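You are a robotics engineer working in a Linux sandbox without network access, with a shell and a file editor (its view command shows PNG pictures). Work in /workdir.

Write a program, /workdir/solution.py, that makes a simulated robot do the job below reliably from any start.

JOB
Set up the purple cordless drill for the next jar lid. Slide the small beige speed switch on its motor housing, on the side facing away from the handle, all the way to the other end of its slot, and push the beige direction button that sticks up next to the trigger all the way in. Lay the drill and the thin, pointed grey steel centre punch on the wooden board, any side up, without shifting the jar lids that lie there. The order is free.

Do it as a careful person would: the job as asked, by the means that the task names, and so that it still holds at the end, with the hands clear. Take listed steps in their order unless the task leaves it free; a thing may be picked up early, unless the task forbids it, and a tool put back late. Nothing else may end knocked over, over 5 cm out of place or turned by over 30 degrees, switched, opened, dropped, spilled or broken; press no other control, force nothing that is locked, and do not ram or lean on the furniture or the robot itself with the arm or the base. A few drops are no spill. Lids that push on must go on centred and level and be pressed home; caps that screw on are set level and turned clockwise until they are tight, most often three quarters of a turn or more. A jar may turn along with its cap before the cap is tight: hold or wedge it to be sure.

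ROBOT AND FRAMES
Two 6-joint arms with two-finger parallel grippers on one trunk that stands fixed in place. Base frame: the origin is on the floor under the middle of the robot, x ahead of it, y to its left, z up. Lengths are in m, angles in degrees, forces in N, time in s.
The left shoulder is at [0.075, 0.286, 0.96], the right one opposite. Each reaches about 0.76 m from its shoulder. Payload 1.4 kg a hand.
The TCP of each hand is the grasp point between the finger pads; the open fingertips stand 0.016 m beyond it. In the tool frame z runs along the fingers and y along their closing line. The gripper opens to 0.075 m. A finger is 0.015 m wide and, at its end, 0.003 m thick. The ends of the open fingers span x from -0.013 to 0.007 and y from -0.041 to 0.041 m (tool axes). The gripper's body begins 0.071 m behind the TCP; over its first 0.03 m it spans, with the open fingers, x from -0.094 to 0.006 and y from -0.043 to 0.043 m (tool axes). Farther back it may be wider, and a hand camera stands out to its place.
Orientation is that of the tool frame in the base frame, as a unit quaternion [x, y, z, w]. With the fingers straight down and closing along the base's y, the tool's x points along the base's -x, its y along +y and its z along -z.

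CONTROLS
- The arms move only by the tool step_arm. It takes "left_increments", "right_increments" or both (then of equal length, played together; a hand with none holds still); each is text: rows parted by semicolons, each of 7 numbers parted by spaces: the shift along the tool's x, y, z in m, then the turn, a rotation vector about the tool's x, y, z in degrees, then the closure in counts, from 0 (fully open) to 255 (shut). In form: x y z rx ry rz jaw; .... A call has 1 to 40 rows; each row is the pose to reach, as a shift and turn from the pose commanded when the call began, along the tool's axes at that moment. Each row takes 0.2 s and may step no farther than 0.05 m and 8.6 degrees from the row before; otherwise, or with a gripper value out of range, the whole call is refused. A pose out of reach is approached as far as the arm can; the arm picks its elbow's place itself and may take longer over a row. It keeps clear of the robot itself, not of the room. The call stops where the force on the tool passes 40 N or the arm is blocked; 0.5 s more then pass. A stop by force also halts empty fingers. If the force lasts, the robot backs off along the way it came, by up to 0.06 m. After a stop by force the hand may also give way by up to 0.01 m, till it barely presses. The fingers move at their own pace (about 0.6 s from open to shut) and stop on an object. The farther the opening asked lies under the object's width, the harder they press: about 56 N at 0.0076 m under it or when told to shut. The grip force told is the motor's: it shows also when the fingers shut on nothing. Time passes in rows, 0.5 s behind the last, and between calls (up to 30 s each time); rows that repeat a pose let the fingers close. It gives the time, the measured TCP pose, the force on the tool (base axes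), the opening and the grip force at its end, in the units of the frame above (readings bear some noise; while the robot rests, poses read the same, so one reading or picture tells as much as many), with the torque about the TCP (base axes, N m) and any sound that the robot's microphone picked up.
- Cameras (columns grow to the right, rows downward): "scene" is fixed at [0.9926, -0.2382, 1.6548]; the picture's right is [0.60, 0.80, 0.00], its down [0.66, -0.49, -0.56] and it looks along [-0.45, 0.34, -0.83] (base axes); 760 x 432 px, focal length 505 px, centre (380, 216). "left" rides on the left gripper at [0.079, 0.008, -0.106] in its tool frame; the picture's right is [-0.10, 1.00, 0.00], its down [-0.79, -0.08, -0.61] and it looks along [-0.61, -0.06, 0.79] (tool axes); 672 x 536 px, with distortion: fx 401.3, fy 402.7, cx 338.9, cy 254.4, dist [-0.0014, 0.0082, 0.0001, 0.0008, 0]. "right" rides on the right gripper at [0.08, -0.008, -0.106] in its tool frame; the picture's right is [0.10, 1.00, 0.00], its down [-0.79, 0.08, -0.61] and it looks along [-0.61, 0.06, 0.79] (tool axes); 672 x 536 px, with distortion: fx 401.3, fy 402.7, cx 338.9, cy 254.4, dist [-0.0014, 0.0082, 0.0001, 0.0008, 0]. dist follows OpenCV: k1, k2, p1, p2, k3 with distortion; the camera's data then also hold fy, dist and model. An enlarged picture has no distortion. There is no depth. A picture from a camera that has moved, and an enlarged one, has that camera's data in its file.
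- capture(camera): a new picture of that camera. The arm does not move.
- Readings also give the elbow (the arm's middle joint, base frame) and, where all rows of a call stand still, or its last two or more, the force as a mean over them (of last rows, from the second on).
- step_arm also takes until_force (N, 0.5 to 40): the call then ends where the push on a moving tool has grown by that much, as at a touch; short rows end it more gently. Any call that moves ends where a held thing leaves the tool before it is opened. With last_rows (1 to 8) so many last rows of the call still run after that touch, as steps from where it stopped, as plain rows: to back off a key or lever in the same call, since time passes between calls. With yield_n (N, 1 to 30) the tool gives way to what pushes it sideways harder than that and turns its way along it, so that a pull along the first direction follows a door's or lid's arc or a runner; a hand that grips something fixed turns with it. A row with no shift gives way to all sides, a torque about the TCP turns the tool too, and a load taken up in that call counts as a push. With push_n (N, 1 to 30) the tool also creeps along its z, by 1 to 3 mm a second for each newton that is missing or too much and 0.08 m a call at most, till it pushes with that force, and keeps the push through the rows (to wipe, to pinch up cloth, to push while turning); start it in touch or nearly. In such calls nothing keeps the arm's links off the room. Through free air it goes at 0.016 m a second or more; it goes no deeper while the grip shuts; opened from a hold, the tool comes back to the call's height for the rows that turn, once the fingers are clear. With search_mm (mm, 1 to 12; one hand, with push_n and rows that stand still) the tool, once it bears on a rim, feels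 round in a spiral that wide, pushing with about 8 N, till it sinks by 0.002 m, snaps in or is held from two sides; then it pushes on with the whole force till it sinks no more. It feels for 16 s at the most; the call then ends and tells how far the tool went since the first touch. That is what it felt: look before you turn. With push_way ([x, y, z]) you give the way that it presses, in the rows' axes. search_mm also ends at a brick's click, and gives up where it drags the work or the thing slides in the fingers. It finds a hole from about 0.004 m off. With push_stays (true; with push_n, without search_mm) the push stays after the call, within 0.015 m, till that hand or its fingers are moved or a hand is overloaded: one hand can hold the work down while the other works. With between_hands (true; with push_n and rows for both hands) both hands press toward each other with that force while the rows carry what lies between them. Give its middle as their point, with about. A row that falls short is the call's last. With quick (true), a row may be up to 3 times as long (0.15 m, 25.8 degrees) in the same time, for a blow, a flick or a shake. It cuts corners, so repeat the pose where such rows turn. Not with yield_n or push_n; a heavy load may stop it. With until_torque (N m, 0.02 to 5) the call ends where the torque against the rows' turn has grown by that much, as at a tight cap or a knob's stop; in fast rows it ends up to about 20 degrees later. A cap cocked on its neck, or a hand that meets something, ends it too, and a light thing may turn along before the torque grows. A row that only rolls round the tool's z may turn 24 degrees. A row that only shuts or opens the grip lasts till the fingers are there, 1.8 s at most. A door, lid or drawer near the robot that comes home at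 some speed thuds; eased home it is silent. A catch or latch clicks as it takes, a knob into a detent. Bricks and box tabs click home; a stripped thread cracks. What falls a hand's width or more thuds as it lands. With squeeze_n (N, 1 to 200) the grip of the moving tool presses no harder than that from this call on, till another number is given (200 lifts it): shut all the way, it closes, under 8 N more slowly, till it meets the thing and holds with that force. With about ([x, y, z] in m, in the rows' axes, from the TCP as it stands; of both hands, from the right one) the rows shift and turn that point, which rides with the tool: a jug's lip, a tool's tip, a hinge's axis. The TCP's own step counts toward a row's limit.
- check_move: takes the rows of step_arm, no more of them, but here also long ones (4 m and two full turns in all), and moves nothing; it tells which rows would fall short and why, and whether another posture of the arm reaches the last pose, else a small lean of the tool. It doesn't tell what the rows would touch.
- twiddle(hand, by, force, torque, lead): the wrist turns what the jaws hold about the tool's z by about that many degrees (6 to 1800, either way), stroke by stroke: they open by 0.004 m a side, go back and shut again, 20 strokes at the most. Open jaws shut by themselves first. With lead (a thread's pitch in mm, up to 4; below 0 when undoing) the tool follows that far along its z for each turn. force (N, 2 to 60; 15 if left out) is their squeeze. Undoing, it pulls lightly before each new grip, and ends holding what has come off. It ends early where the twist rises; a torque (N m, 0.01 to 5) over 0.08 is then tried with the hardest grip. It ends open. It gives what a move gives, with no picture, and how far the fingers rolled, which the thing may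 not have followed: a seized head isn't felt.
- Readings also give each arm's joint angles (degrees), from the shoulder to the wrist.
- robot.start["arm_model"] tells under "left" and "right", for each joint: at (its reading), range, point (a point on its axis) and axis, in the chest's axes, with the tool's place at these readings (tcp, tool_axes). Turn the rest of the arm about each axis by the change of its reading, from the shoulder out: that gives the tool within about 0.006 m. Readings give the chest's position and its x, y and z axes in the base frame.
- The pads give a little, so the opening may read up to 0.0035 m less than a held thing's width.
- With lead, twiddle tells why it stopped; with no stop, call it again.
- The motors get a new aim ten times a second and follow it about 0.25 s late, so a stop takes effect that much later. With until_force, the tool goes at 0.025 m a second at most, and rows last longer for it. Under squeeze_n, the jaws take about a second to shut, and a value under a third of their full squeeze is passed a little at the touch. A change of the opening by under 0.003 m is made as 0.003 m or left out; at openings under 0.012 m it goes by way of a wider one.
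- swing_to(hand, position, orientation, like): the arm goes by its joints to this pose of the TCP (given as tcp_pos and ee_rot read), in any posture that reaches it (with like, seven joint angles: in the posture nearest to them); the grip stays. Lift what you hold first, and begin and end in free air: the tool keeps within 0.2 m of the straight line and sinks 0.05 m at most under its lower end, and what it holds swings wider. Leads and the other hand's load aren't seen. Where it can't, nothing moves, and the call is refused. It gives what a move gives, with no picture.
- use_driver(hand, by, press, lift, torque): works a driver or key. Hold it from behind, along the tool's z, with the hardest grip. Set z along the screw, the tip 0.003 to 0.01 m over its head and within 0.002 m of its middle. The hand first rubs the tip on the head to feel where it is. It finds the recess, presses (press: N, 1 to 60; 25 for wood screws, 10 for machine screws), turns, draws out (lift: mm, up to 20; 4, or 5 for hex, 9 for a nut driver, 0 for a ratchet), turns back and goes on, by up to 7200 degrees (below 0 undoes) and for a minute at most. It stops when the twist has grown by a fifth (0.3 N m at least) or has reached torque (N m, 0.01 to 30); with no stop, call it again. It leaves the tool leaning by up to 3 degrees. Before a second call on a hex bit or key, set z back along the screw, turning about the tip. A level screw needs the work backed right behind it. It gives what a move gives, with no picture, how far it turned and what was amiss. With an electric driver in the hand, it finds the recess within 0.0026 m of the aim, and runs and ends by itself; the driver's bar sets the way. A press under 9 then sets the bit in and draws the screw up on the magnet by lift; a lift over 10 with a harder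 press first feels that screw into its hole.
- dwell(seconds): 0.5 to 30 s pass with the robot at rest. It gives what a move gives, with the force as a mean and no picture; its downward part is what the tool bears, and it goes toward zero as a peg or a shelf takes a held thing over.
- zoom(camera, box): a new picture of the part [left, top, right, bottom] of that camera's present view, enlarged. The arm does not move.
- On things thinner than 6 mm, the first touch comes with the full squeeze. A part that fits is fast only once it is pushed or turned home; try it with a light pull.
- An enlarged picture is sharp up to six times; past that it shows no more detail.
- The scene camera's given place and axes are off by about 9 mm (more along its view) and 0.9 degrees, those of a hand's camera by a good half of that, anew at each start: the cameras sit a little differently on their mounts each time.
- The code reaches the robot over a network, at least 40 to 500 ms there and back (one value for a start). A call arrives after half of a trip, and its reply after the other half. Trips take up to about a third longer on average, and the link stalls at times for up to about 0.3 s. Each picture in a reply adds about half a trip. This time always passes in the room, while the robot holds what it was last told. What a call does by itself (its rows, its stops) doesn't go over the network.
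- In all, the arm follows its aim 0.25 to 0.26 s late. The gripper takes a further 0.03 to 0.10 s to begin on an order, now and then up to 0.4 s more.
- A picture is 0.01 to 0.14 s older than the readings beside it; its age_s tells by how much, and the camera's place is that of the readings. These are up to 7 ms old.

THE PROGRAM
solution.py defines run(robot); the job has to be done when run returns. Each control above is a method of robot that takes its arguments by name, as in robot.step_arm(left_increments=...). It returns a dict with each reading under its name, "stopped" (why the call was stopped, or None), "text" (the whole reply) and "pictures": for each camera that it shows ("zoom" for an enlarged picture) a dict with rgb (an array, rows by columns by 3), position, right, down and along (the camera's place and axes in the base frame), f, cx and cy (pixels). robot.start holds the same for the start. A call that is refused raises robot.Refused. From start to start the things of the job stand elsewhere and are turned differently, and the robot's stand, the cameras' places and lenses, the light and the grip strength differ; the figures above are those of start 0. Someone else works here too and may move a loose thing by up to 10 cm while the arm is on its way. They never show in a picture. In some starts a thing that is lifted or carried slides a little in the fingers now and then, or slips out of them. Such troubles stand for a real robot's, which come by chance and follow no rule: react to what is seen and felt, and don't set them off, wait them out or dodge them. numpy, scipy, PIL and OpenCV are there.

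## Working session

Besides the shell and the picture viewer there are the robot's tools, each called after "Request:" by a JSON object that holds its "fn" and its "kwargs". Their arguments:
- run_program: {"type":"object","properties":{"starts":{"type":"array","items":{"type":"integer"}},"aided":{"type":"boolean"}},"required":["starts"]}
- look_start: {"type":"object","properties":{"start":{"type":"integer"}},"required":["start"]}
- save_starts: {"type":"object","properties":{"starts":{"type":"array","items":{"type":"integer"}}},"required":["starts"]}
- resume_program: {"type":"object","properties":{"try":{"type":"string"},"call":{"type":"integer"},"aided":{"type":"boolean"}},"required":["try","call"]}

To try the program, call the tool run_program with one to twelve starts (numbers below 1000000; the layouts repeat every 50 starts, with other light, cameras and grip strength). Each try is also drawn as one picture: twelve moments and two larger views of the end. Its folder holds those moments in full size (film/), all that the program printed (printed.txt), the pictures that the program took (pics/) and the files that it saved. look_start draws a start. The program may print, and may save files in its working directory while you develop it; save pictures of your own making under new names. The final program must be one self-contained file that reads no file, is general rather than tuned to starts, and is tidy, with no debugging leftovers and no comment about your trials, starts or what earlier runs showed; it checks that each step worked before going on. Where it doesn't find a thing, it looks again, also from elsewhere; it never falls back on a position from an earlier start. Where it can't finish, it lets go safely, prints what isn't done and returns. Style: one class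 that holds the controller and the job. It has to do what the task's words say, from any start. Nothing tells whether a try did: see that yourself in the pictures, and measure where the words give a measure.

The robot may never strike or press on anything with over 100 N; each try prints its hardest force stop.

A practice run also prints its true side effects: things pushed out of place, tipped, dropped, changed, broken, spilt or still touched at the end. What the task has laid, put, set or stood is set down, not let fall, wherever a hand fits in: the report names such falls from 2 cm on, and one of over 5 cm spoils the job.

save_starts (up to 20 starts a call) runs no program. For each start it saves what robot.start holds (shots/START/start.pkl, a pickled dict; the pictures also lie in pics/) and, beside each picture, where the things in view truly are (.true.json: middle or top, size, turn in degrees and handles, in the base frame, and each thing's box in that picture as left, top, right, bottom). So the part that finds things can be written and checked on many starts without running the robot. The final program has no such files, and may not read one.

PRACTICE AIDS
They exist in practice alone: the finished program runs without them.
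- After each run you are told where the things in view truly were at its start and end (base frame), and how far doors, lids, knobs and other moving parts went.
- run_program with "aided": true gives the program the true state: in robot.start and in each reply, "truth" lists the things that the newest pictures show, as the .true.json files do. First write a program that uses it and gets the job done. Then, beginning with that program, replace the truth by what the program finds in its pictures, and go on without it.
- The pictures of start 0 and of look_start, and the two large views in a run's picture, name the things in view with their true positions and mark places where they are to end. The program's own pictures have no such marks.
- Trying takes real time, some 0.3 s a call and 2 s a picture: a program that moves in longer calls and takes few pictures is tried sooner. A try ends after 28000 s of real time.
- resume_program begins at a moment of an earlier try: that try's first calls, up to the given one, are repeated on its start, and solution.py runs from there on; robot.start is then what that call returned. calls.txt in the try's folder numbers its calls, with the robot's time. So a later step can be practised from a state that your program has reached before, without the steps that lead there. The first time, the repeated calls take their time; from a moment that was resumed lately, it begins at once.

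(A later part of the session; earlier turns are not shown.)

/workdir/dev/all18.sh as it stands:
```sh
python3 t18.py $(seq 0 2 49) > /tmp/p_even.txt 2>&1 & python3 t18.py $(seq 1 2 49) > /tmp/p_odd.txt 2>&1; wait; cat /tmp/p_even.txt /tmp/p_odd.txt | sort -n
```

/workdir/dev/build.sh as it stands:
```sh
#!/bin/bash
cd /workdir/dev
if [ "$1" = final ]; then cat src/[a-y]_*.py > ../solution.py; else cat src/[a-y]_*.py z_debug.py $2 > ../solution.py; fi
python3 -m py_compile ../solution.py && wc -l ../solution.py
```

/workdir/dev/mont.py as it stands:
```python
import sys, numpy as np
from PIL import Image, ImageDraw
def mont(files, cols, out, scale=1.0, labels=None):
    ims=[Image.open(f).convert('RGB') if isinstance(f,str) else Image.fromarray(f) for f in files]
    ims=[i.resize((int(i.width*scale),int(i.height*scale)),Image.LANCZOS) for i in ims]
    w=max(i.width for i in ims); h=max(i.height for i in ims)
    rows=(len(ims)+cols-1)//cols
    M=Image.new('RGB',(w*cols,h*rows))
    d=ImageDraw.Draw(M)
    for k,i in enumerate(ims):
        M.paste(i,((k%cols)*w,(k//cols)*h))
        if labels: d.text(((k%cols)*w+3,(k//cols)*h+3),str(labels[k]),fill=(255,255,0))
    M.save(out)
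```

```bash
cd /workdir/dev; cat z_debug.py; cat ed.py; cat lib.py; cat t18.py
```

```text
# ===== development only =====
import pickle, time, traceback
np.set_printoptions(precision=3, suppress=True, linewidth=170)
_LOG = open('detail.txt', 'w'); _N = [0]; _DATA = []
def _d(*a): print(*a, file=_LOG, flush=True)
def _mm(v): return np.round(np.asarray(v) * 1000).astype(int)
def _truth(o):
    T = {t['name']: t for t in o.get('truth', [])}
    f = lambda n: (T[n].get('now') if 'now' in T[n] else (list(_mm(T[n]['centre']).tolist()), T[n].get('yaw'), T[n].get('tilt'))) if n in T else None
    return ' '.join(f'{k}={f(n)}' for k, n in (('D', 'cordless drill'), ('P', 'centre punch'), ('B', 'pine backing board'), ('sw', 'drill speed switch'), ('bt', 'drill direction switch'), ('tr', 'drill trigger')) if n in T)
class _Robot:
    def __init__(s, r): s.r = r; s.start = r.start; s.Refused = r.Refused; s.last = None
    def step_arm(s, **k):
        _N[0] += 1; o = s.r.step_arm(**k); s.k = k
        for l in o['text'].split('\n'):
            if 'out of reach' in l or l.startswith('stopped'): _d('  !!', l[:260])
        return o
    def capture(s, **k):
        _N[0] += 1; s.last = o = s.r.capture(**k); _d('  #', _N[0], 'capture', k['camera'], _truth(o)); return o
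    def swing_to(s, **k):
        _N[0] += 1
        try: o = s.r.swing_to(**k)
        except s.Refused as e: _N[0] -= 1; _d('  swing refused', e); raise
        h = k['hand']; _d('  #', _N[0], 'swing', h[0], _mm(np.array(o[h + '_tcp_pos']) - k['position']), o['stopped'] or ''); return o
    def zoom(s, **k):
        _N[0] += 1; return s.r.zoom(**k)
def _over(view, parts, pose, name):
    im = (255 * (view.rgb / 255.) ** 0.7).astype(np.uint8); im[view.hidden > 0] = im[view.hidden > 0] // 2 + np.array([50, 0, 0], np.uint8)
    for ps, po in zip(parts, pose):
        for u in project(view, contour(view, ps, po, 4 * pixel_size(view, spot(po)), 'table')[0]): cv2.circle(im, (int(round(u[0])), int(round(u[1]))), 0, (0, 255, 0), -1)
    cv2.imwrite(name, im[..., ::-1])
def _wrap(owner, name, after=None, before=None):
    f = owner[name] if isinstance(owner, dict) else getattr(owner, name)
    def g(*a, **k):
        if before: before(*a, **k)
        try: r = f(*a, **k)
        except RuntimeError:
            if name == 'move': after(None, *a, **k)
            raise
        if after: after(r, *a, **k)
        return r
    owner.__setitem__(name, g) if isinstance(owner, dict) else setattr(owner, name, g)
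def _moved(r, j, ways, stride):
    o = j.readings
    for h, w in ways.items():
        _d('  #', _N[0], h[0], 'at', _mm(spot(j.tool(h))), 'err', _mm(spot(j.tool(h) - w[-1])), np.degrees(spin_of(inverse(w[-1]) @ j.tool(h))).round().astype(int), 'F', o[h + '_force'], 'w', o[h + '_width'], o['stopped'] or '', 'REACH' if 'out of reach' in o['text'] else '', o.get('sound') or '')
def _fitted(thing):
    def after(r, view, guess, radius):
        _d('  fit', thing.name, 'q %.2f seen %.2f' % (r.quality, r.seen), 'moved', _mm(spot(r.pose - guess)), np.degrees(spin_of(r.pose @ inverse(guess))).round(1), 'at', _mm(spot(r.pose)))
        _over(view, [thing.parts], [r.pose], f'o{_N[0]:03d}.jpg'); _DATA.append((_N[0], thing.name, {**vars(view), 'blurs': {}, 'rgb': None}, guess, r.pose))
    return after
def _surveyed(r, j):
    s = j.scene; _d('SURVEY', [(n, _mm(spot(p)).tolist(), round(yaw_of(p))) for n, p in [('B', s.board), *s.poses.items()]], 'lids', len(s.lids))
    im = np.full(MAP.shape[:2] + (3,), 60, np.uint8); im[s.support[TABLE_TOP] > -0.03] = 150; im[s.bare & (s.support[TABLE_TOP] > -0.03)] = 220; im[s.clutter] = (90, 90, 255); im[footprint(BOARD, s.board)] = (60, 120, 170)
    im[discs(s.lids, LID_RADIUS)] = 255; im[area_under(PLATFORM.corners)] = 0; im[footprint(DRILL, s.poses['drill'])] = (200, 0, 130); im[footprint(PUNCH, s.poses['punch'])] = 0
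    cv2.imwrite(f'map{_N[0]:03d}.png', im[::-1, ::-1])
import builtins
_SAID = []
def _say(*a): _d('==', *a); _SAID.append(f'[{_N[0]}]' + ' '.join(map(str, a)))
def print(*a, **k):
    if k.get('file'): return builtins.print(*a, **k)
    _d('==', *a); t = ' '.join(map(str, a))
    if _SAID and _SAID[-1].split(']', 1)[1].rstrip('+') == t: _SAID[-1] += '+'
    else: _SAID.append(f'[{_N[0]}]' + t)
def _carry(j, c): _say(c.thing.name, c.hand[0] + f'{c.grip.heading:.0f}', f'c{c.cost:.0f}'); _d('  ', f's{c.grip.side:.0f} t{c.route[0,4]:.0f}>{c.route[3,4]:.0f} up{1000*(c.route[2,2]-c.route[3,2]):.0f} to', _mm(spot(c.goal)), round(yaw_of(c.goal)))
_wrap(DrillJob, 'move', _moved); _wrap(DrillJob, 'survey', _surveyed); _wrap(DrillJob, 'carry', before=_carry)
for _n in ('press_button', 'slide_switch'): _wrap(DrillJob, _n, before=lambda j, n=_n: _say(n[:5]))
for _n in ('touch_down', 'travel', 'withdraw', 'bear'): _wrap(DrillJob, _n, before=lambda j, *a, n=_n: _d(' ', n, *(a[1:] if n == 'bear' else ())))
for _t in (DRILL_THING, PUNCH_THING): _wrap(_t, 'fit', _fitted(_t))
_wrap(globals(), 'fit_fingertips', lambda r, v, t: (_d('  tips q %.2f' % r.quality, (spot(inverse(t) @ r.pose) * 1000).round(1)), _over(v, [gripper_parts(0.075)], [r.pose], f'o{_N[0]:03d}.jpg')))
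_wrap(globals(), 'button_area', lambda r, *a: _d('  button area', r)); _wrap(globals(), 'switch_position', lambda r, *a: _d('  switch', r))
_wrap(globals(), 'fit_punch', lambda r, v, g, *a: _d('  punch? q %.2f seen %.2f' % (r.quality, r.seen), _mm(spot(r.pose))))
_wrap(globals(), 'fit_board', lambda r, v, g: _d('  board q %.2f seen %.2f' % (r.quality, r.seen), _mm(spot(r.pose - g))))
def run(robot):
    j = DrillJob(_Robot(robot)); t0 = time.process_time()
    try: j.run()
    except Exception: traceback.print_exc(file=sys.stdout)
    builtins.print(' '.join(_SAID), 'cpu', round(time.process_time() - t0)); pickle.dump(_DATA, open('data.pkl', 'wb'))
import sys
def sub(f,a,b,n=1):
    f='/workdir/dev/'+f; s=open(f).read(); assert s.count(a)>=1,(f,a)
    if n==1: assert s.count(a)==1,(f,a,s.count(a))
    open(f,'w').write(s.replace(a,b))
def cut(f,a,b,new):
    f='/workdir/dev/'+f; s=open(f).read(); i=s.index(a); j=s.index(b,i); open(f,'w').write(s[:i]+new+s[j:])
G='src/g_job.py'; P='src/f_plan.py'; F='src/e_find.py'; V='src/c_vision.py'; A='src/b_arm.py'; D='src/d_things.py'; Z='z_debug.py'
import glob,pickle,json,time,os
for _f in sorted(glob.glob('/workdir/dev/src/[a-y]_*.py')): exec(compile(open(_f).read(),_f,'exec'))
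np.set_printoptions(precision=3,suppress=True,linewidth=170)
from mont import mont
from tab import truth
def shot(i): return pickle.load(open(f'/workdir/shots/{i}/start.pkl','rb'))
def tpose(t,key='centre'): return flat(*t[key],t['yaw'])
def draw(view,items,scale=1,g=0.7):
    im=(255*(view.rgb/255.)**g).astype(np.uint8); im[view.hidden>0]=im[view.hidden>0]//2+np.array([60,0,0],np.uint8)
    im=cv2.resize(im,None,fx=scale,fy=scale,interpolation=cv2.INTER_CUBIC)
    for parts,pose in items:
        P=contour(view,parts,pose,3*pixel_size(view,spot(pose))/scale*1.3,'table')[0]
        for u in (project(view,P)+.5)*scale-.5: cv2.circle(im,(int(round(u[0])),int(round(u[1]))),0 if scale<2 else 1,(0,255,0),-1)
    return im
def loadpic(path):
    d=json.load(open(path[:-4]+'.json')); d=d.get('camera',d) if isinstance(d.get('camera'),dict) else d
    d['rgb']=np.ascontiguousarray(cv2.imread(path)[...,::-1]); return d
import re
def handpics(run):
    N=[int(l.split()[1]) for l in open(f'/workdir/runs/{run}/detail.txt') if re.search('capture (left|right)',l)]
    F=[f for f in sorted(glob.glob(f'/workdir/runs/{run}/pics/*.png'))[3:] if f.endswith(('left.png','right.png'))]
    return dict(zip(N,F))
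def looks(run):
    H=handpics(run)
    for n,name,v,guess,pose in pickle.load(open(f'/workdir/runs/{run}/data.pkl','rb')):
        v=SimpleNamespace(**v); v.rgb=loadpic(H[n])['rgb']; yield n,name,v,guess,pose
def zooms(run):
    """(call, zoom view, quality logged, guess xyz, true punch centre)"""
    L=open(f'/workdir/runs/{run}/detail.txt').read().split('\n')
    F=sorted(glob.glob(f'/workdir/runs/{run}/pics/*.png'),key=lambda f:int(os.path.basename(f).split('_')[0]))[3:]
    C=camera_correction(make_view(loadpic([f for f in F if 'scene' in f][0]),identity())); Z=iter([f for f in F if 'zoom' in f]); cam=None; P=None
    for l in L:
        if 'capture' in l:
            cam=l.split()[3]; n=int(l.split()[1]); m=re.search(r'P=\(\[(.*?)\], (.*?),',l)
            if m: P=flat(*np.array(eval(m[1]))/1000,float(m[2]))@shift(x=0.017)@turn(Z_,180)
        if 'punch?' in l and cam=='scene':
            yield n,next(Z),C,float(l.split()[2]),np.array([float(x) for x in l.split('[')[1].strip(']').split()])/1000,P
Z_=2
def punchset():
    for f in sorted(glob.glob('/workdir/dev/punchset/*.pkl')):
        d,g,real,P=pickle.load(open(f,'rb')); d['rgb']=cv2.imdecode(d['rgb'],1); d['hidden']=cv2.imdecode(d['hidden'],0)
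        yield os.path.basename(f)[:-4],SimpleNamespace(**d),g,real,P
def states(run):
    S={}
    for l in open(f'/workdir/runs/{run}/detail.txt'):
        if 'capture' in l: S[int(l.split()[1])]={k:float(v) for k,v in re.findall(r'(sw|bt|tr)=(\S+)',l)}
    return S
def phases(run):
    S={};p=None
    for l in open(f'/workdir/runs/{run}/detail.txt'):
        if l.startswith('=='): p=l.split()[1]
        if 'capture' in l: S[int(l.split()[1])]=p
    return S
def allruns(first=18): return [r for r in sorted(os.listdir('/workdir/runs')) if int(r[:3])>=first and os.path.exists(f'/workdir/runs/{r}/data.pkl')]
from t14 import *
def mkscene(i):
    T=truth(i); b=T['pine backing board']; B=flat(*b['centre'][:2],BOARD_TOP,b['yaw']); D=tpose(T['cordless drill']); D[2,3]=0.793
    P=tpose(T['centre punch'])@shift(x=0.017)@turn(Z,180)
    sq=abs(T['cordless drill']['yaw']-90)<1
    # table from the drill: edge 0.155 beyond its centre on the switch side
    local=(MAP-spot(D)[:2])@D[:2,:2]; table=local[...,1]<0.155
    m=[t for n,t in T.items() if n=='chalk marker']; clutter=np.zeros_like(table)
    for n,t in T.items():
        if ('marker' in n or 'sticker' in n) and 'size' in t:
            h=np.array(t['size'][:2])*500; clutter|=footprint([solid('black',block((-h[0],h[0]),(-h[1],h[1]),(0,5)))],flat(*t['centre'],t.get('yaw',0)))
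    sc=SimpleNamespace(board=B,lids=list(apply(B,[[.065,-.041,0],[.157,.063,0]])),poses={'drill':D,'punch':P},clutter=clutter,failures={h:[] for h in HANDS})
    sc.support={TABLE_TOP:distance_to(~table)-0.03,BOARD_TOP:edge_margin(B,map_points(BOARD_TOP))-0.008}
    sc.obstacles=obstacles_in(sc); sc.table=table
    return sc
def pic(sc,plan,pc):
    im=np.full(MAP.shape[:2]+(3,),60,np.uint8); im[sc.table]=220; im[sc.clutter]=(255,120,120); im[footprint(BOARD,sc.board)]=(170,120,60); im[discs(sc.lids,LID_RADIUS)]=255; im[area_under(PLATFORM.corners)]=0
    im[footprint(DRILL,sc.poses['drill'])]=(150,150,150); im[footprint(PUNCH,sc.poses['punch'])]=0
    if plan:
        if plan.first: im[footprint(DRILL,plan.first.goal)]=(0,200,200)
        im[footprint(DRILL,plan.spot)]=(0,120,255)
        if plan.last: im[footprint(DRILL,plan.last.goal)]=(130,0,200)
    if pc: im[footprint(PUNCH,pc.goal)]=(0,200,0)
    return np.ascontiguousarray(im[40:280,60:340][::-1,::-1])
def desc(c): return '-' if c is None else f"{c.hand[0]}G{int(c.grip.heading)} t{c.route[0,4]:.0f}>{c.route[-1,4]:.0f} s{c.grip.side:.0f} up{1000*(c.route[-2,2]-c.route[-1,2]):.0f} c{c.cost:.1f}"
if __name__=='__main__':
  for i in map(int,sys.argv[1:]):
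    sc=mkscene(i); t0=time.time(); keep=sc.obstacles.pop('punch'); plan=pc=None
    try:
        plan=plan_drill(sc,True,-1); t1=time.time(); sc.obstacles['punch']=keep
        sl=plan_slide(sc,plan.spot,-1); pr=plan_press(sc,plan.spot)
        print(i,f'{plan.cost:.1f}','|',desc(plan.first),'| W',spot(plan.spot)[:2].round(2),round(yaw_of(plan.spot)),f'| sl {sl.hand[0]}{sl.index} {sl.cost:.1f} pr {pr.cost:.1f} |',desc(plan.last),end=' ')
        pc=plan_punch(sc,plan); print('| P',desc(pc),f'| {t1-t0:.0f}s {time.time()-t1:.0f}s',flush=True)
    except RuntimeError as e: print(i,e,flush=True)
    cv2.imwrite(f'/tmp/plan{i}.png',pic(sc,plan,pc)[...,::-1])
```

```bash
cd /workdir/dev; ./build.sh; time bash all18.sh
```

```text
1781 ../solution.py
0 24.3 | rG180 t30>30 s0 up0 c6.9 | W [0.46 0.  ] 180 | sl r0 1.2 pr 1.2 | lG78 t35>35 s0 up66 c6.5 | P lG0 t15>15 s0 up78 c13.3 | 5s 0s
1 17.8 | rG-102 t30>10 s0 up102 c8.3 | W [0.36 0.  ] -144 | sl r3 2.6 pr 0.2 | lG78 t35>35 s0 up102 c6.6 | P lG180 t0>0 s-12 up42 c10.5 | 3s 0s
2 18.0 | rG-102 t38>10 s0 up102 c9.7 | W [ 0.42 -0.02] -168 | sl r0 1.3 pr 0.4 | lG78 t35>35 s0 up102 c6.7 | P lG0 t30>30 s0 up54 c8.3 | 3s 0s
3 21.9 | rG-102 t38>10 s0 up114 c11.4 | W [0.34 0.02] -144 | sl r3 2.8 pr 0.2 | lG78 t35>35 s0 up78 c7.8 | P lG180 t15>15 s0 up66 c8.3 | 4s 0s
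4 23.5 | rG180 t38>38 s0 up0 c7.4 | W [0.38 0.06] -156 | sl r0 1.3 pr 0.2 | lG78 t35>35 s0 up66 c5.2 | P lG0 t38>38 s0 up66 c10.0 | 4s 0s
5 18.1 | rG-102 t38>10 s0 up102 c9.7 | W [ 0.42 -0.02] -168 | sl r0 1.3 pr 0.4 | lG78 t35>35 s0 up102 c6.8 | P lG0 t0>0 s12 up30 c10.5 | 3s 0s
6 25.7 | rG180 t30>30 s0 up0 c6.3 | W [0.34 0.  ] -144 | sl r3 3.1 pr 0.2 | lG78 t35>35 s0 up54 c5.8 | P lG0 t0>0 s0 up42 c7.7 | 5s 0s
7 22.7 | rG180 t30>30 s0 up0 c6.9 | W [0.38 0.08] -156 | sl r0 2.0 pr 0.2 | lG78 t35>35 s0 up66 c5.2 | P lG0 t30>30 s0 up42 c7.8 | 4s 0s
8 27.9 | rG180 t38>38 s0 up0 c7.3 | W [0.34 0.08] -144 | sl r0 2.1 pr 0.1 | lG78 t35>35 s0 up90 c7.0 | P lG0 t0>0 s12 up30 c8.6 | 4s 0s
9 16.3 | rG-102 t30>10 s0 up102 c8.3 | W [0.36 0.  ] -144 | sl r3 2.6 pr 0.2 | lG78 t35>35 s0 up66 c5.1 | P lG0 t0>0 s0 up54 c6.7 | 2s 0s
10 19.0 | rG-102 t38>10 s0 up114 c10.7 | W [ 0.36 -0.02] -144 | sl r3 2.9 pr 0.2 | lG78 t35>35 s0 up66 c5.2 | P lG180 t0>0 s0 up42 c6.5 | 3s 0s
11 25.0 | rG-102 t30>0 s0 up102 c12.2 | W [0.32 0.  ] -132 | sl r3 4.9 pr 0.1 | lG78 t35>35 s0 up114 c7.7 | P lG0 t-10>-10 s0 up54 c7.4 | 2s 0s
12 19.8 | rG-102 t38>20 s0 up102 c11.5 | W [0.38 0.08] -156 | sl r0 1.3 pr 0.2 | lG78 t35>35 s0 up102 c6.9 | P lG180 t38>38 s0 up30 c9.5 | 4s 0s
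13 18.7 | rG-102 t38>10 s0 up114 c10.6 | W [0.34 0.  ] -144 | sl r3 2.6 pr 0.2 | lG78 t35>35 s0 up54 c5.3 | P lG180 t15>15 s0 up42 c8.5 | 3s 0s
14 17.9 | rG-102 t30>10 s0 up102 c8.6 | W [ 0.42 -0.04] -168 | sl r0 1.3 pr 0.3 | lG78 t35>42 s0 up54 c7.6 | P lG0 t30>30 s0 up66 c8.3 | 3s 0s
15 18.5 | rG-102 t38>10 s0 up102 c9.7 | W [ 0.42 -0.02] -168 | sl r0 1.3 pr 0.4 | lG78 t35>35 s0 up90 c7.1 | P lG180 t38>38 s0 up42 c10.2 | 3s 0s
16 16.8 | rG-102 t30>10 s0 up102 c8.3 | W [0.38 0.02] -156 | sl r0 1.5 pr 0.4 | lG78 t35>35 s0 up102 c6.7 | P lG180 t0>0 s0 up42 c6.4 | 3s 0s
17 17.2 | rG-102 t38>10 s0 up114 c10.1 | W [0.38 0.  ] -156 | sl r0 1.7 pr 0.3 | lG78 t35>35 s0 up66 c5.2 | P lG0 t15>15 s0 up30 c7.4 | 3s 0s
18 17.9 | rG-102 t38>10 s0 up114 c9.9 | W [0.34 0.02] -144 | sl r3 3.0 pr 0.2 | lG78 t35>35 s0 up54 c5.3 | P lG0 t15>15 s0 up30 c7.5 | 2s 0s
19 14.0 | rG-102 t0>0 s0 up66 c5.9 | W [ 0.3  -0.12] 24 | sl l3 2.4 pr 0.1 | rG78 t35>35 s0 up78 c5.6 | P rG180 t0>0 s24 up66 c15.7 | 3s 0s
20 20.1 | rG-102 t38>10 s0 up114 c10.0 | W [ 0.4  -0.02] -168 | sl r0 1.3 pr 0.3 | lG78 t35>42 s0 up66 c8.6 | P lG0 t30>30 s0 up54 c10.1 | 2s 0s
21 15.4 | rG-102 t30>10 s0 up102 c8.5 | W [0.38 0.02] -156 | sl r0 1.5 pr 0.4 | lG78 t35>35 s0 up66 c5.1 | P lG0 t0>0 s0 up30 c6.9 | 2s 0s
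22 24.5 | rG180 t30>30 s0 up0 c7.6 | W [0.38 0.08] -156 | sl r0 2.1 pr 0.2 | lG78 t35>35 s0 up90 c6.6 | P lG180 t30>30 s0 up66 c8.2 | 4s 0s
23 27.5 | rG-102 t10>10 s0 up66 c7.8 | W [ 0.4  -0.12] 180 | sl r0 1.4 pr 0.1 | lG78 t35>42 s0 up54 c18.1 | P lG0 t38>38 s0 up66 c13.2 | 5s 0s
24 18.9 | rG-102 t38>10 s0 up114 c10.5 | W [ 0.4  -0.04] -156 | sl r3 2.5 pr 0.2 | lG78 t35>35 s0 up78 c5.7 | P lG0 t0>0 s0 up42 c7.2 | 3s 0s
25 17.1 | rG-102 t30>10 s0 up90 c9.9 | W [ 0.46 -0.08] 180 | sl r0 1.3 pr 0.4 | lG78 t35>35 s0 up66 c5.5 | P lG0 t0>0 s0 up78 c9.1 | 3s 0s
26 29.3 | rG180 t30>30 s0 up0 c6.3 | W [ 0.42 -0.04] -168 | sl r0 1.3 pr 0.3 | lG78 t35>42 s0 up66 c12.9 | P lG180 t38>38 s0 up54 c16.6 | 4s 0s
27 24.0 | rG180 t30>30 s0 up0 c7.0 | W [0.38 0.08] -156 | sl r0 1.3 pr 0.2 | lG78 t35>35 s0 up102 c7.0 | P lG180 t38>38 s0 up54 c10.4 | 5s 0s
28 26.1 | rG180 t30>30 s0 up0 c6.3 | W [0.34 0.  ] -144 | sl r3 2.9 pr 0.2 | lG78 t35>35 s0 up90 c7.1 | P lG180 t15>15 s0 up66 c8.0 | 3s 0s
29 24.5 | rG180 t30>30 s0 up0 c7.6 | W [0.38 0.08] -156 | sl r0 1.3 pr 0.2 | lG78 t35>35 s0 up90 c6.6 | P lG0 t30>30 s0 up66 c8.1 | 4s 0s
30 16.8 | rG-102 t38>10 s0 up114 c9.7 | W [0.38 0.02] -156 | sl r0 1.5 pr 0.4 | lG78 t35>35 s0 up66 c5.3 | P lG180 t30>30 s0 up30 c8.1 | 3s 0s
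31 22.0 | rG-102 t38>10 s0 up114 c11.6 | W [0.34 0.  ] -144 | sl r3 2.6 pr 0.2 | lG78 t35>35 s0 up66 c7.7 | P lG0 t0>0 s-12 up54 c8.4 | 5s 0s
32 30.0 | rG180 t30>30 s0 up0 c6.6 | W [ 0.54 -0.04] -172 | sl r1 5.3 pr 1.9 | - | P lG180 t0>0 s0 up42 c7.8 | 2s 0s
33 19.4 | rG-102 t30>10 s0 up102 c9.6 | W [ 0.36 -0.02] -144 | sl r3 2.9 pr 0.2 | lG78 t35>35 s0 up102 c6.7 | P lG0 t15>15 s0 up66 c7.2 | 2s 0s
34 26.6 | rG180 t38>38 s0 up0 c7.6 | W [0.34 0.06] -144 | sl r0 2.2 pr 0.1 | lG78 t35>35 s0 up54 c5.5 | P lG0 t30>30 s0 up42 c8.5 | 3s 0s
35 23.4 | rG180 t38>38 s0 up0 c7.4 | W [0.38 0.08] -156 | sl r0 1.3 pr 0.2 | lG78 t35>35 s0 up66 c5.2 | P lG0 t0>0 s-12 up30 c8.7 | 4s 0s
36 17.8 | rG-102 t38>20 s0 up114 c9.6 | W [0.38 0.06] -156 | sl r0 1.3 pr 0.2 | lG78 t35>35 s0 up90 c6.6 | P lG180 t-10>-10 s0 up42 c7.7 | 3s 0s
37 18.0 | rG-102 t38>10 s0 up102 c9.7 | W [ 0.42 -0.02] -168 | sl r0 1.3 pr 0.4 | lG78 t35>35 s0 up102 c6.7 | P lG180 t0>0 s0 up54 c7.2 | 3s 0s
38 28.9 | rG180 t30>30 s0 up0 c6.4 | W [0.38 0.  ] -156 | sl r0 1.7 pr 0.3 | lG78 t35>42 s0 up54 c11.5 | P lG0 t38>38 s0 up54 c9.6 | 4s 0s
39 25.7 | rG180 t38>38 s0 up0 c8.2 | W [0.38 0.08] -156 | sl r0 1.3 pr 0.2 | lG78 t35>35 s0 up90 c6.6 | P lG180 t30>30 s0 up54 c8.5 | 4s 0s
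40 22.7 | rG180 t30>30 s0 up0 c6.1 | W [0.38 0.06] -156 | sl r0 2.0 pr 0.2 | lG78 t35>35 s0 up90 c6.6 | P lG180 t30>30 s0 up54 c8.6 | 4s 0s
41 38.9 | rG180 t30>30 s0 up0 c6.5 | W [0.3  0.16] -132 | sl r3 5.7 pr 0.1 | lG78 t28>35 s0 up78 c10.0 | P lG180 t38>38 s0 up66 c9.0 | 2s 0s
42 17.3 | rG-102 t38>10 s0 up114 c10.2 | W [0.38 0.  ] -156 | sl r0 1.7 pr 0.3 | lG78 t35>35 s0 up66 c5.1 | P lG0 t-10>-10 s0 up42 c7.5 | 2s 0s
43 17.4 | rG-102 t38>10 s0 up114 c10.2 | W [0.38 0.  ] -156 | sl r0 1.7 pr 0.3 | lG78 t35>35 s0 up66 c5.1 | P lG180 t-10>-10 s0 up42 c8.3 | 2s 0s
44 25.1 | rG180 t30>30 s0 up0 c6.3 | W [ 0.42 -0.02] -168 | sl r0 2.1 pr 0.4 | lG78 t35>42 s0 up66 c9.4 | P lG180 t38>38 s0 up66 c11.6 | 4s 0s
45 21.5 | rG180 t30>30 s0 up0 c6.4 | W [0.38 0.  ] -156 | sl r0 1.7 pr 0.3 | lG78 t35>35 s0 up66 c5.2 | P lG0 t15>15 s0 up30 c7.9 | 4s 0s
46 15.5 | rG-102 t30>38 s0 up78 c12.7 | W [0.42 0.13] -163 | sl r0 1.4 pr 0.8 | - | P lG180 t0>0 s0 up42 c5.9 | 3s 0s
47 22.9 | rG180 t30>30 s0 up0 c6.3 | W [ 0.44 -0.06] -168 | sl r0 1.5 pr 0.3 | lG78 t35>35 s0 up66 c6.5 | P lG180 t38>38 s0 up30 c12.9 | 4s 0s
48 18.6 | rG-102 t38>20 s0 up114 c12.0 | W [0.38 0.06] -156 | sl r0 1.3 pr 0.2 | lG78 t35>35 s0 up66 c5.1 | P lG180 t0>0 s0 up30 c6.8 | 2s 0s
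49 17.8 | rG-102 t38>0 s0 up114 c9.3 | W [ 0.4  -0.06] 36 | sl l0 1.3 pr 0.3 | lG-102 t20>10 s0 up90 c6.8 | P lG180 t30>30 s0 up30 c8.1 | 3s 0s
real	1m34.029s
user	2m57.085s
sys	0m1.972s
```

```bash
cd /workdir/dev; git add -A >/dev/null 2>&1; git commit -qm "planner rewrite"
```

```text
bash: git: command not found
```

Request:
{"fn": "run_program", "kwargs": {"starts": [13,26,23,46,49,61], "aided": true}}

```text
start 13: the program ran to its end; ended at 345 s after 195 calls; force stops 1, the hardest at 40 N; side effects: none; picture: runs/025_start13/film.png
truly, at the start (base frame, m): cordless drill middle [0.637, -0.195, 0.793], turned 135.0 degrees; backing board top [0.522, 0.186, 0.793], turned 49.0 degrees; centre punch middle [0.237, 0.058, 0.765], turned -93.0 degrees; pine backing board middle [0.554, 0.225, 0.776], turned 49.0 degrees; chalk marker middle [0.318, 0.363, 0.768], turned -41.0 degrees; drill chuck middle [0.525, -0.169, 0.793], turned to -0.0 degrees (shut 0.0, open 360.0)
truly, at the end (base frame, m): cordless drill middle [0.493, 0.126, 0.826], turned -134.0 degrees; backing board top [0.522, 0.186, 0.793], turned 49.0 degrees; centre punch middle [0.552, 0.268, 0.798], turned 85.0 degrees; pine backing board middle [0.554, 0.224, 0.776], turned 49.0 degrees; chalk marker middle [0.318, 0.363, 0.768], turned -41.0 degrees
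truly, parts that move: drill chuck turns from 0 (shut) to 360 (open) degrees: -0 at the start, -0.1 to -0 on the way, -0.1 at the end; drill direction switch slides from -4 (shut) to 4 (open) mm: 4 at the start, -4 to 4 on the way, -4 at the end; drill trigger slides from 0 (shut) to 7 (open) mm: -0 at the start, -0 to -0 on the way, -0 at the end; binder cover turns from 0 (shut) to 100 (open) degrees: -0 at the start, -0 to -0 on the way, -0 at the end; clippers handle turns from 0 (shut) to 20 (open) degrees: 20 at the start, 20 to 20 on the way, 20 at the end; drill speed switch slides from 0 (shut) to 9 (open) mm: 0 at the start, 0 to 9 on the way, 9 at the end
[9]punch l180 c9 [49]drill r-102 c10 [77]press [94]Trouble: a move was stopped: stopped in row 6 (right hand): the force on the tool passed its limit at 40 N (the readings are from after the stop); the commanded pose is now the measured one. [103]press [119]slide [165]drill l78 c6 [195]The job is done. cpu 50

start 26: the program ran to its end; ended at 426 s after 271 calls; force stops 0; side effects: none; picture: runs/025_start26/film.png
truly, at the start (base frame, m): drill speed switch middle [0.598, -0.284, 0.793], slid to 0.0 (shut 0.0, open 0.009); drill direction switch middle [0.647, -0.247, 0.797], slid to 0.004 (shut -0.004, open 0.004); cordless drill middle [0.672, -0.231, 0.793], turned 135.0 degrees; backing board top [0.742, 0.224, 0.793], turned -130.0 degrees; centre punch middle [0.354, 0.172, 0.765], turned -56.0 degrees; pine backing board middle [0.711, 0.185, 0.776], turned -130.0 degrees; chalk marker middle [0.354, 0.327, 0.768], turned -41.0 degrees; tall chalkboard sticker middle [0.269, 0.354, 0.761], turned -49.0 degrees; marker cap middle [0.387, 0.366, 0.768], turned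 -41.0 degrees; screw band middle [0.638, 0.161, 0.801], turned -69.0 degrees; drill chuck middle [0.56, -0.205, 0.793], turned to -0.0 degrees (shut 0.0, open 360.0); screw band middle [0.657, 0.025, 0.801], turned -55.0 degrees; drilled jar lid middle [0.638, 0.161, 0.796], turned -69.0 degrees; pilot-holed jar lid middle [0.657, 0.025, 0.796], turned -55.0 degrees; sticker card middle [0.297, 0.417, 0.76], turned -49.0 degrees; long chalkboard sticker middle [0.312, 0.429, 0.761], turned -49.0 degrees
truly, at the end (base frame, m): cordless drill middle [0.728, 0.274, 0.826], turned -95.0 degrees; backing board top [0.743, 0.224, 0.793], turned -130.0 degrees; centre punch middle [0.667, 0.215, 0.798], turned 4.0 degrees; pine backing board middle [0.711, 0.185, 0.776], turned -130.0 degrees; binder cover middle [0.141, 0.609, 0.792], turned to -0.0 degrees (shut 0.0, open 100.0); punched card page middle [0.145, 0.605, 0.764], turned -39.0 degrees; ring binder middle [0.141, 0.608, 0.774], turned -39.0 degrees; oval chalkboard sticker middle [0.257, 0.422, 0.761], turned -49.0 degrees; oval chalkboard sticker middle [0.221, 0.39, 0.761], turned -49.0 degrees; square chalkboard sticker middle [0.324, 0.48, 0.761], turned -49.0 degrees; sticker card middle [0.297, 0.417, 0.76], turned -49.0 degrees; long chalkboard sticker middle [0.312, 0.429, 0.761], turned -49.0 degrees; tall chalkboard sticker middle [0.269, 0.354, 0.761], turned -49.0 degrees; oval chalkboard sticker middle [0.362, 0.435, 0.761], turned -49.0 degrees; chalk marker middle [0.414, 0.57, 0.768], turned -122.0 degrees; chalk marker middle [0.354, 0.327, 0.768], turned -41.0 degrees
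truly, parts that move: drill speed switch slides from 0 (shut) to 9 (open) mm: 0 at the start, 0 to 9 on the way, 9 at the end; drill direction switch slides from -4 (shut) to 4 (open) mm: 4 at the start, -4 to 4 on the way, -4 at the end; drill chuck turns from 0 (shut) to 360 (open) degrees: -0 at the start, -0.1 to -0 on the way, -0.1 at the end; binder cover turns from 0 (shut) to 100 (open) degrees: -0 at the start, -0 to -0 on the way, -0 at the end; drill trigger slides from 0 (shut) to 7 (open) mm: -0 at the start, -0 to -0 on the way, -0 at the end; binder rings turns from 0 (shut) to 35 (open) degrees: -0 at the start, -0 to -0 on the way, -0 at the end; binder spine turns from 0 (shut) to 88 (open) degrees: -0 at the start, -0 to -0 on the way, -0 at the end
[11]punch l180 c14 [59]drill r180 c6 [100]drill r-102 c8 [139]press [178]slide [233]drill l78 c15 [271]The job is done. cpu 108

start 23: the program ran to its end; ended at 351 s after 173 calls; force stops 0; side effects: none; picture: runs/025_start23/film.png
truly, at the start (base frame, m): drill speed switch middle [0.322, -0.174, 0.793], slid to 0.0 (shut 0.0, open 0.009); drill direction switch middle [0.383, -0.182, 0.797], slid to 0.004 (shut -0.004, open 0.004); cordless drill middle [0.412, -0.188, 0.793], turned 90.0 degrees; backing board top [0.734, 0.053, 0.793], turned 179.0 degrees; centre punch middle [0.491, 0.295, 0.765], turned 123.0 degrees; pine backing board middle [0.684, 0.053, 0.776], turned 179.0 degrees; drill chuck middle [0.351, -0.091, 0.793], turned to -0.0 degrees (shut 0.0, open 360.0); drill trigger middle [0.401, -0.165, 0.793], slid to -0.0 (shut 0.0, open 0.007); battery pack middle [0.509, -0.194, 0.793], turned 90.0 degrees; screw band middle [0.526, -0.007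, 0.801], turned -106.0 degrees; pilot-holed jar lid middle [0.526, -0.007, 0.796], turned -106.0 degrees; screw band middle [0.62, 0.095, 0.801], turned -120.0 degrees; drilled jar lid middle [0.62, 0.095, 0.796], turned -120.0 degrees
truly, at the end (base frame, m): drill speed switch middle [0.753, 0.104, 0.826], slid to 0.009 (shut 0.0, open 0.009); drill direction switch middle [0.696, 0.123, 0.822], slid to -0.004 (shut -0.004, open 0.004); cordless drill middle [0.67, 0.139, 0.826], turned -110.0 degrees; backing board top [0.734, 0.053, 0.793], turned 179.0 degrees; centre punch middle [0.626, 0.018, 0.798], turned 155.0 degrees; pine backing board middle [0.684, 0.053, 0.776], turned 179.0 degrees
truly, parts that move: drill speed switch slides from 0 (shut) to 9 (open) mm: 0 at the start, 0 to 9 on the way, 9 at the end; drill direction switch slides from -4 (shut) to 4 (open) mm: 4 at the start, -4 to 4 on the way, -4 at the end; drill chuck turns from 0 (shut) to 360 (open) degrees: -0 at the start, -0 to -0 on the way, -0 at the end; drill trigger slides from 0 (shut) to 7 (open) mm: -0 at the start, -0 to -0 on the way, -0 at the end; clippers handle turns from 0 (shut) to 20 (open) degrees: 20 at the start, 20 to 20 on the way, 20 at the end
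[9]punch l0 c12 [47]drill r-102 c8 [85]press [110]slide [149]drill l78 c18 [173]The job is done. cpu 56

start 46: the program ran to its end; ended at 265 s after 144 calls; force stops 0; side effects: none; picture: runs/025_start46/film.png
truly, at the start (base frame, m): drill speed switch middle [0.527, -0.213, 0.793], slid to 0.0 (shut 0.0, open 0.009); drill direction switch middle [0.576, -0.176, 0.797], slid to 0.004 (shut -0.004, open 0.004); cordless drill middle [0.601, -0.16, 0.793], turned 135.0 degrees; backing board top [0.499, 0.192, 0.793], turned 17.0 degrees; centre punch middle [0.318, -0.025, 0.765], turned -68.0 degrees; pine backing board middle [0.546, 0.207, 0.776], turned 17.0 degrees; drill chuck middle [0.489, -0.134, 0.793], turned to -0.0 degrees (shut 0.0, open 360.0); chalk marker middle [0.283, 0.398, 0.768], turned -41.0 degrees; screw band middle [0.621, 0.187, 0.801], turned 78.0 degrees; drilled jar lid middle [0.621, 0.187, 0.796], turned 78.0 degrees; marker cap middle [0.316, 0.437, 0.768], turned -41.0 degrees; tall chalkboard sticker middle [0.198, 0.425, 0.761], turned -49.0 degrees; drill trigger middle [0.577, -0.151, 0.793], slid to -0.0 (shut 0.0, open 0.007)
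truly, at the end (base frame, m): drill speed switch middle [0.43, 0.035, 0.826], slid to 0.009 (shut 0.0, open 0.009); cordless drill middle [0.412, 0.124, 0.826], turned -165.0 degrees; backing board top [0.499, 0.192, 0.793], turned 17.0 degrees; centre punch middle [0.508, 0.227, 0.798], turned 96.0 degrees; pine backing board middle [0.546, 0.207, 0.776], turned 17.0 degrees; oval chalkboard sticker middle [0.186, 0.492, 0.761], turned -49.0 degrees; oval chalkboard sticker middle [0.15, 0.461, 0.761], turned -49.0 degrees; sticker card middle [0.226, 0.488, 0.76], turned -49.0 degrees; binder cover middle [0.07, 0.679, 0.792], turned to -0.0 degrees (shut 0.0, open 100.0); long chalkboard sticker middle [0.241, 0.5, 0.761], turned -49.0 degrees; square chalkboard sticker middle [0.253, 0.551, 0.761], turned -49.0 degrees; tall chalkboard sticker middle [0.198, 0.425, 0.761], turned -49.0 degrees; punched card page middle [0.074, 0.676, 0.764], turned -39.0 degrees; oval chalkboard sticker middle [0.292, 0.506, 0.761], turned -49.0 degrees; ring binder middle [0.07, 0.679, 0.774], turned -39.0 degrees; chalk marker middle [0.283, 0.398, 0.768], turned -41.0 degrees
truly, parts that move: drill speed switch slides from 0 (shut) to 9 (open) mm: 0 at the start, 0 to 9 on the way, 9 at the end; drill direction switch slides from -4 (shut) to 4 (open) mm: 4 at the start, -4 to 4 on the way, -4 at the end; drill chuck turns from 0 (shut) to 360 (open) degrees: -0 at the start, -0 to -0 on the way, -0 at the end; drill trigger slides from 0 (shut) to 7 (open) mm: -0 at the start, -0 to -0 on the way, -0 at the end; binder cover turns from 0 (shut) to 100 (open) degrees: -0 at the start, -0 to -0 on the way, -0 at the end
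[9]punch l180 c6 [49]drill r-102 c12 [75]press [100]slide [144]The job is done. cpu 53

start 49: the program ran to its end; ended at 343 s after 174 calls; force stops 0; side effects: none; picture: runs/025_start49/film.png
truly, at the start (base frame, m): drill direction switch middle [0.611, -0.212, 0.797], slid to 0.004 (shut -0.004, open 0.004); cordless drill middle [0.637, -0.195, 0.793], turned 135.0 degrees; backing board top [0.566, 0.283, 0.793], turned -22.0 degrees; centre punch middle [0.415, 0.08, 0.765], turned -46.0 degrees; pine backing board middle [0.613, 0.265, 0.776], turned -22.0 degrees; chalk marker middle [0.318, 0.363, 0.768], turned -41.0 degrees; tall chalkboard sticker middle [0.234, 0.39, 0.761], turned -49.0 degrees; drill chuck middle [0.525, -0.169, 0.793], turned to -0.0 degrees (shut 0.0, open 360.0); marker cap middle [0.352, 0.401, 0.768], turned -41.0 degrees; oval chalkboard sticker middle [0.186, 0.426, 0.761], turned -49.0 degrees; sticker card middle [0.262, 0.453, 0.76], turned -49.0 degrees
truly, at the end (base frame, m): drill direction switch middle [0.471, 0.257, 0.822], slid to -0.004 (shut -0.004, open 0.004); cordless drill middle [0.492, 0.279, 0.826], turned 147.0 degrees; backing board top [0.566, 0.283, 0.793], turned -22.0 degrees; centre punch middle [0.589, 0.263, 0.798], turned 44.0 degrees; pine backing board middle [0.613, 0.265, 0.776], turned -22.0 degrees; binder cover middle [0.105, 0.644, 0.792], turned to -0.0 degrees (shut 0.0, open 100.0); oval chalkboard sticker middle [0.222, 0.457, 0.761], turned -49.0 degrees; oval chalkboard sticker middle [0.186, 0.426, 0.761], turned -49.0 degrees; punched card page middle [0.11, 0.641, 0.764], turned -39.0 degrees; sticker card middle [0.262, 0.453, 0.76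], turned -49.0 degrees; ring binder middle [0.106, 0.643, 0.774], turned -39.0 degrees; long chalkboard sticker middle [0.276, 0.464, 0.761], turned -49.0 degrees; square chalkboard sticker middle [0.289, 0.516, 0.761], turned -49.0 degrees; tall chalkboard sticker middle [0.234, 0.39, 0.761], turned -49.0 degrees; oval chalkboard sticker middle [0.327, 0.47, 0.761], turned -49.0 degrees; chalk marker middle [0.318, 0.363, 0.768], turned -41.0 degrees
truly, parts that move: drill direction switch slides from -4 (shut) to 4 (open) mm: 4 at the start, -4 to 4 on the way, -4 at the end; drill chuck turns from 0 (shut) to 360 (open) degrees: -0 at the start, -0.1 to -0 on the way, -0.1 at the end; binder cover turns from 0 (shut) to 100 (open) degrees: -0 at the start, -0 to -0 on the way, -0 at the end; drill trigger slides from 0 (shut) to 7 (open) mm: -0 at the start, -0 to -0 on the way, -0 at the end; drill speed switch slides from 0 (shut) to 9 (open) mm: 0 at the start, 0 to 9 on the way, 9 at the end; clippers handle turns from 0 (shut) to 20 (open) degrees: 20 at the start, 20 to 20 on the way, 20 at the end
[9]punch l180 c8 [44]drill r-102 c9 [73]press [99]slide [144]drill l-102 c7 [174]The job is done. cpu 56

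start 61: the program ran to its end; ended at 318 s after 168 calls; force stops 0; side effects: none; picture: runs/025_start61/film.png
truly, at the start (base frame, m): drill speed switch middle [0.527, -0.213, 0.793], slid to 0.0 (shut 0.0, open 0.009); cordless drill middle [0.601, -0.16, 0.793], turned 135.0 degrees; backing board top [0.546, 0.244, 0.793], turned -128.0 degrees; centre punch middle [0.241, 0.111, 0.765], turned 128.0 degrees; pine backing board middle [0.516, 0.204, 0.776], turned -128.0 degrees; screw band middle [0.469, 0.041, 0.801], turned -53.0 degrees; pilot-holed jar lid middle [0.469, 0.041, 0.796], turned -53.0 degrees; screw band middle [0.444, 0.177, 0.801], turned -67.0 degrees; drilled jar lid middle [0.444, 0.177, 0.796], turned -67.0 degrees; drill chuck middle [0.489, -0.134, 0.793], turned to -0.0 degrees (shut 0.0, open 360.0); chalk marker middle [0.283, 0.398, 0.768], turned -41.0 degrees; drill trigger middle [0.577, -0.151, 0.793], slid to -0.0 (shut 0.0, open 0.007); tall chalkboard sticker middle [0.198, 0.425, 0.761], turned -49.0 degrees; marker cap middle [0.316, 0.437, 0.768], turned -41.0 degrees
truly, at the end (base frame, m): drill speed switch middle [0.656, 0.248, 0.826], slid to 0.009 (shut 0.0, open 0.009); cordless drill middle [0.578, 0.294, 0.826], turned -118.0 degrees; backing board top [0.546, 0.244, 0.793], turned -128.0 degrees; centre punch middle [0.522, 0.198, 0.798], turned -89.0 degrees; pine backing board middle [0.516, 0.204, 0.776], turned -128.0 degrees; oval chalkboard sticker middle [0.186, 0.492, 0.761], turned -49.0 degrees; oval chalkboard sticker middle [0.15, 0.461, 0.761], turned -49.0 degrees; sticker card middle [0.226, 0.488, 0.76], turned -49.0 degrees; long chalkboard sticker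 middle [0.241, 0.5, 0.761], turned -49.0 degrees; square chalkboard sticker middle [0.253, 0.551, 0.761], turned -49.0 degrees; tall chalkboard sticker middle [0.198, 0.425, 0.761], turned -49.0 degrees; binder cover middle [0.07, 0.679, 0.792], turned to -0.0 degrees (shut 0.0, open 100.0); oval chalkboard sticker middle [0.292, 0.506, 0.761], turned -49.0 degrees; punched card page middle [0.074, 0.676, 0.764], turned -39.0 degrees; ring binder middle [0.07, 0.679, 0.774], turned -39.0 degrees; chalk marker middle [0.283, 0.398, 0.768], turned -41.0 degrees
truly, parts that move: drill speed switch slides from 0 (shut) to 9 (open) mm: 0 at the start, 0 to 9 on the way, 9 at the end; drill chuck turns from 0 (shut) to 360 (open) degrees: -0 at the start, -0.1 to -0 on the way, -0.1 at the end; drill trigger slides from 0 (shut) to 7 (open) mm: -0 at the start, -0 to -0 on the way, -0 at the end; binder cover turns from 0 (shut) to 100 (open) degrees: -0 at the start, -0 to -0 on the way, -0 at the end; drill direction switch slides from -4 (shut) to 4 (open) mm: 4 at the start, -4 to 4 on the way, -4 at the end
[9]punch l180 c8 [44]drill r-102 c11 [74]press [98]slide [138]drill l78 c7 [168]The job is done. cpu 46
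```

```bash
cd /workdir; mkdir -p dev/bak; cp -r dev/src dev/bak/src_ctx7a; awk '/^== press/{p=1} p{print} /^== slide/{exit}' runs/025_start13/detail.txt | cut -c1-230 | head -90
```

```text
== press
  travel
  # 78 r at [344 -41 937] err [-1 -1  2] [0 0 0] F [-3.8, -3.5, -1.5] w 0.0749   
  # 80 r at [345 -40 935] err [-1  0  0] [0 0 0] F [-2.3, -2.2, -0.1] w 0.0   
  # 81 capture right D=([337, -10, 793], -144.0, 90) P=([552, 268, 798], 85.0, 30) B=([554, 225, 776], 49.0, 0) sw=0.0 bt=0.004 tr=-0.0
  fit drill q 0.66 seen 0.70 moved [-2 -3 -4] [-0.9  2.6 -0.1] at [333 -18 789]
  # 82 r at [352 -37 878] err [2 4 2] [-1  0  0] F [0.4, 1.2, 1.3] w 0.0   
  # 83 r at [351 -41 873] err [ 1 -1 -2] [0 0 0] F [0.1, -0.8, 0.8] w 0.0   
  # 84 capture right D=([337, -10, 793], -144.0, 90) P=([552, 268, 798], 85.0, 30) B=([554, 225, 776], 49.0, 0) bt=0.004 tr=-0.0
  fit drill q 0.61 seen 0.60 moved [ 0 -1  1] [ 0.1 -0.1 -0.2] at [340 -16 790]
  button area 90
  # 85 r at [352 -40 853] err [2 1 3] [0 0 0] F [0.4, -0.1, 2.2] w 0.0   
  # 86 r at [349 -44 847] err [-1 -2 -3] [0 0 0] F [1.3, 0.9, 2.1] w 0.0   
  # 87 r at [349 -43 847] err [-1 -1 -3] [0 0 0] F [-0.8, -0.5, 0.4] w 0.0   
  # 88 r at [349 -42 847] err [-1 -1 -3] [0 0 0] F [-2.3, -1.4, -0.2] w 0.0   
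  # 89 capture right D=([337, -10, 793], -144.0, 90) P=([552, 268, 798], 85.0, 30) B=([554, 225, 776], 49.0, 0) bt=0.004 tr=-0.0
  fit drill q 0.59 seen 0.57 moved [-1  2  1] [0.4 0.3 0.3] at [339 -15 791]
  # 90 r at [352 -38 846] err [3 2 9] [-1  0  0] F [0.0, 0.3, 1.2] w 0.0   
  # 91 r at [346 -41 837] err [-3 -1 -1] [0 0 0] F [-1.5, -0.9, -0.6] w 0.0   
  # 92 r at [348 -42 836] err [-1 -1 -2] [0 0 0] F [-3.2, -1.5, 1.5] w 0.0   
  # 93 r at [350 -40 838] err [1 0 1] [0 0 0] F [-4.0, -3.4, 0.4] w 0.0   
  !! stopped in row 6 (right hand): the force on the tool passed its limit at 40 N (the readings are from after the stop); the commanded pose is now the measured one
  # 94 r at [351 -39 827] err [14 20 32] [-6  3  0] F [0.0, -0.8, 0.8] w 0.0 stopped in row 6 (right hand): the force on the tool passed its limit at 40 N (the readings are from after the stop); the commanded pose is now the measu
== Trouble: a move was stopped: stopped in row 6 (right hand): the force on the tool passed its limit at 40 N (the readings are from after the stop); the commanded pose is now the measured one.
  withdraw
  # 95 r at [348 -41 918] err [-2 -1 -9] [1 0 0] F [2.3, 1.0, -3.3] w 0.0   
  # 96 swing l [0 0 0] 
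  travel
  # 97 swing r [0 0 0] 
  travel
  # 98 r at [ 144 -524 1027] err [ 2  2 -3] [0 0 0] F [0.5, 2.3, -0.1] w 0.0   
  # 100 capture scene D=([337, -10, 793], -144.0, 90) P=([552, 268, 798], 85.0, 30) B=([554, 225, 776], 49.0, 0) bt=-0.004
  board q 0.90 seen 1.00 [ 9 -6 -2]
  punch? q 0.81 seen 1.00 [553 281 798]
  # 102 swing l [0 0 0] 
  travel
  # 103 swing r [0 0 0] 
  travel
SURVEY [('B', [552, 220, 793], 49), ('drill', [335, -15, 793], -144), ('punch', [553, 281, 798], -95)] lids 2
== press
  travel
  # 104 r at [343 -42 935] err [-3 -2  1] [0 0 0] F [-2.4, -3.0, -1.5] w 0.0745   
  # 106 r at [347 -39 935] err [1 1 1] [0 0 0] F [-3.5, -2.8, -1.8] w 0.0   
  # 107 capture right D=([337, -10, 793], -144.0, 90) P=([552, 268, 798], 85.0, 30) B=([554, 225, 776], 49.0, 0) sw=0.0 tr=-0.0
  fit drill q 0.67 seen 0.74 moved [-2 -5 -4] [-1.1  2.5  0. ] at [334 -19 789]
  # 108 r at [351 -38 881] err [1 3 5] [1 0 0] F [0.3, 0.0, 1.0] w 0.0   
  # 109 r at [351 -42 873] err [ 0  0 -3] [0 0 0] F [-5.1, -6.3, -0.2] w 0.0   
  # 110 capture right D=([337, -10, 793], -144.0, 90) P=([552, 268, 798], 85.0, 30) B=([554, 225, 776], 49.0, 0) sw=0.0 bt=-0.004 tr=-0.0
  fit drill q 0.60 seen 0.65 moved [-2  0  0] [-0.3 -0.1 -0.1] at [339 -17 790]
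  button area 8
  button area 8
  withdraw
  # 111 r at [352 -46 962] err [  1  -4 -11] [-1  0  0] F [-0.5, 1.1, -1.7] w 0.0   
  # 112 swing l [0 0 0] 
  travel
  # 113 swing r [0 0 0] 
  travel
  # 114 r at [ 143 -523 1030] err [1 2 0] [0 0 0] F [0.4, 0.4, -0.2] w 0.0   
  # 116 capture scene D=([337, -10, 793], -144.0, 90) P=([552, 268, 798], 85.0, 30) B=([554, 225, 776], 49.0, 0) sw=0.0 bt=-0.004
  board q 0.88 seen 1.00 [ 9 -6 -2]
  punch? q 0.81 seen 1.00 [553 281 798]
  # 118 swing l [0 0 0] 
  travel
  # 119 swing r [0 0 0] 
  travel
SURVEY [('B', [552, 220, 793], 49), ('drill', [335, -15, 793], -144), ('punch', [553, 281, 798], -95)] lids 2
== slide
```

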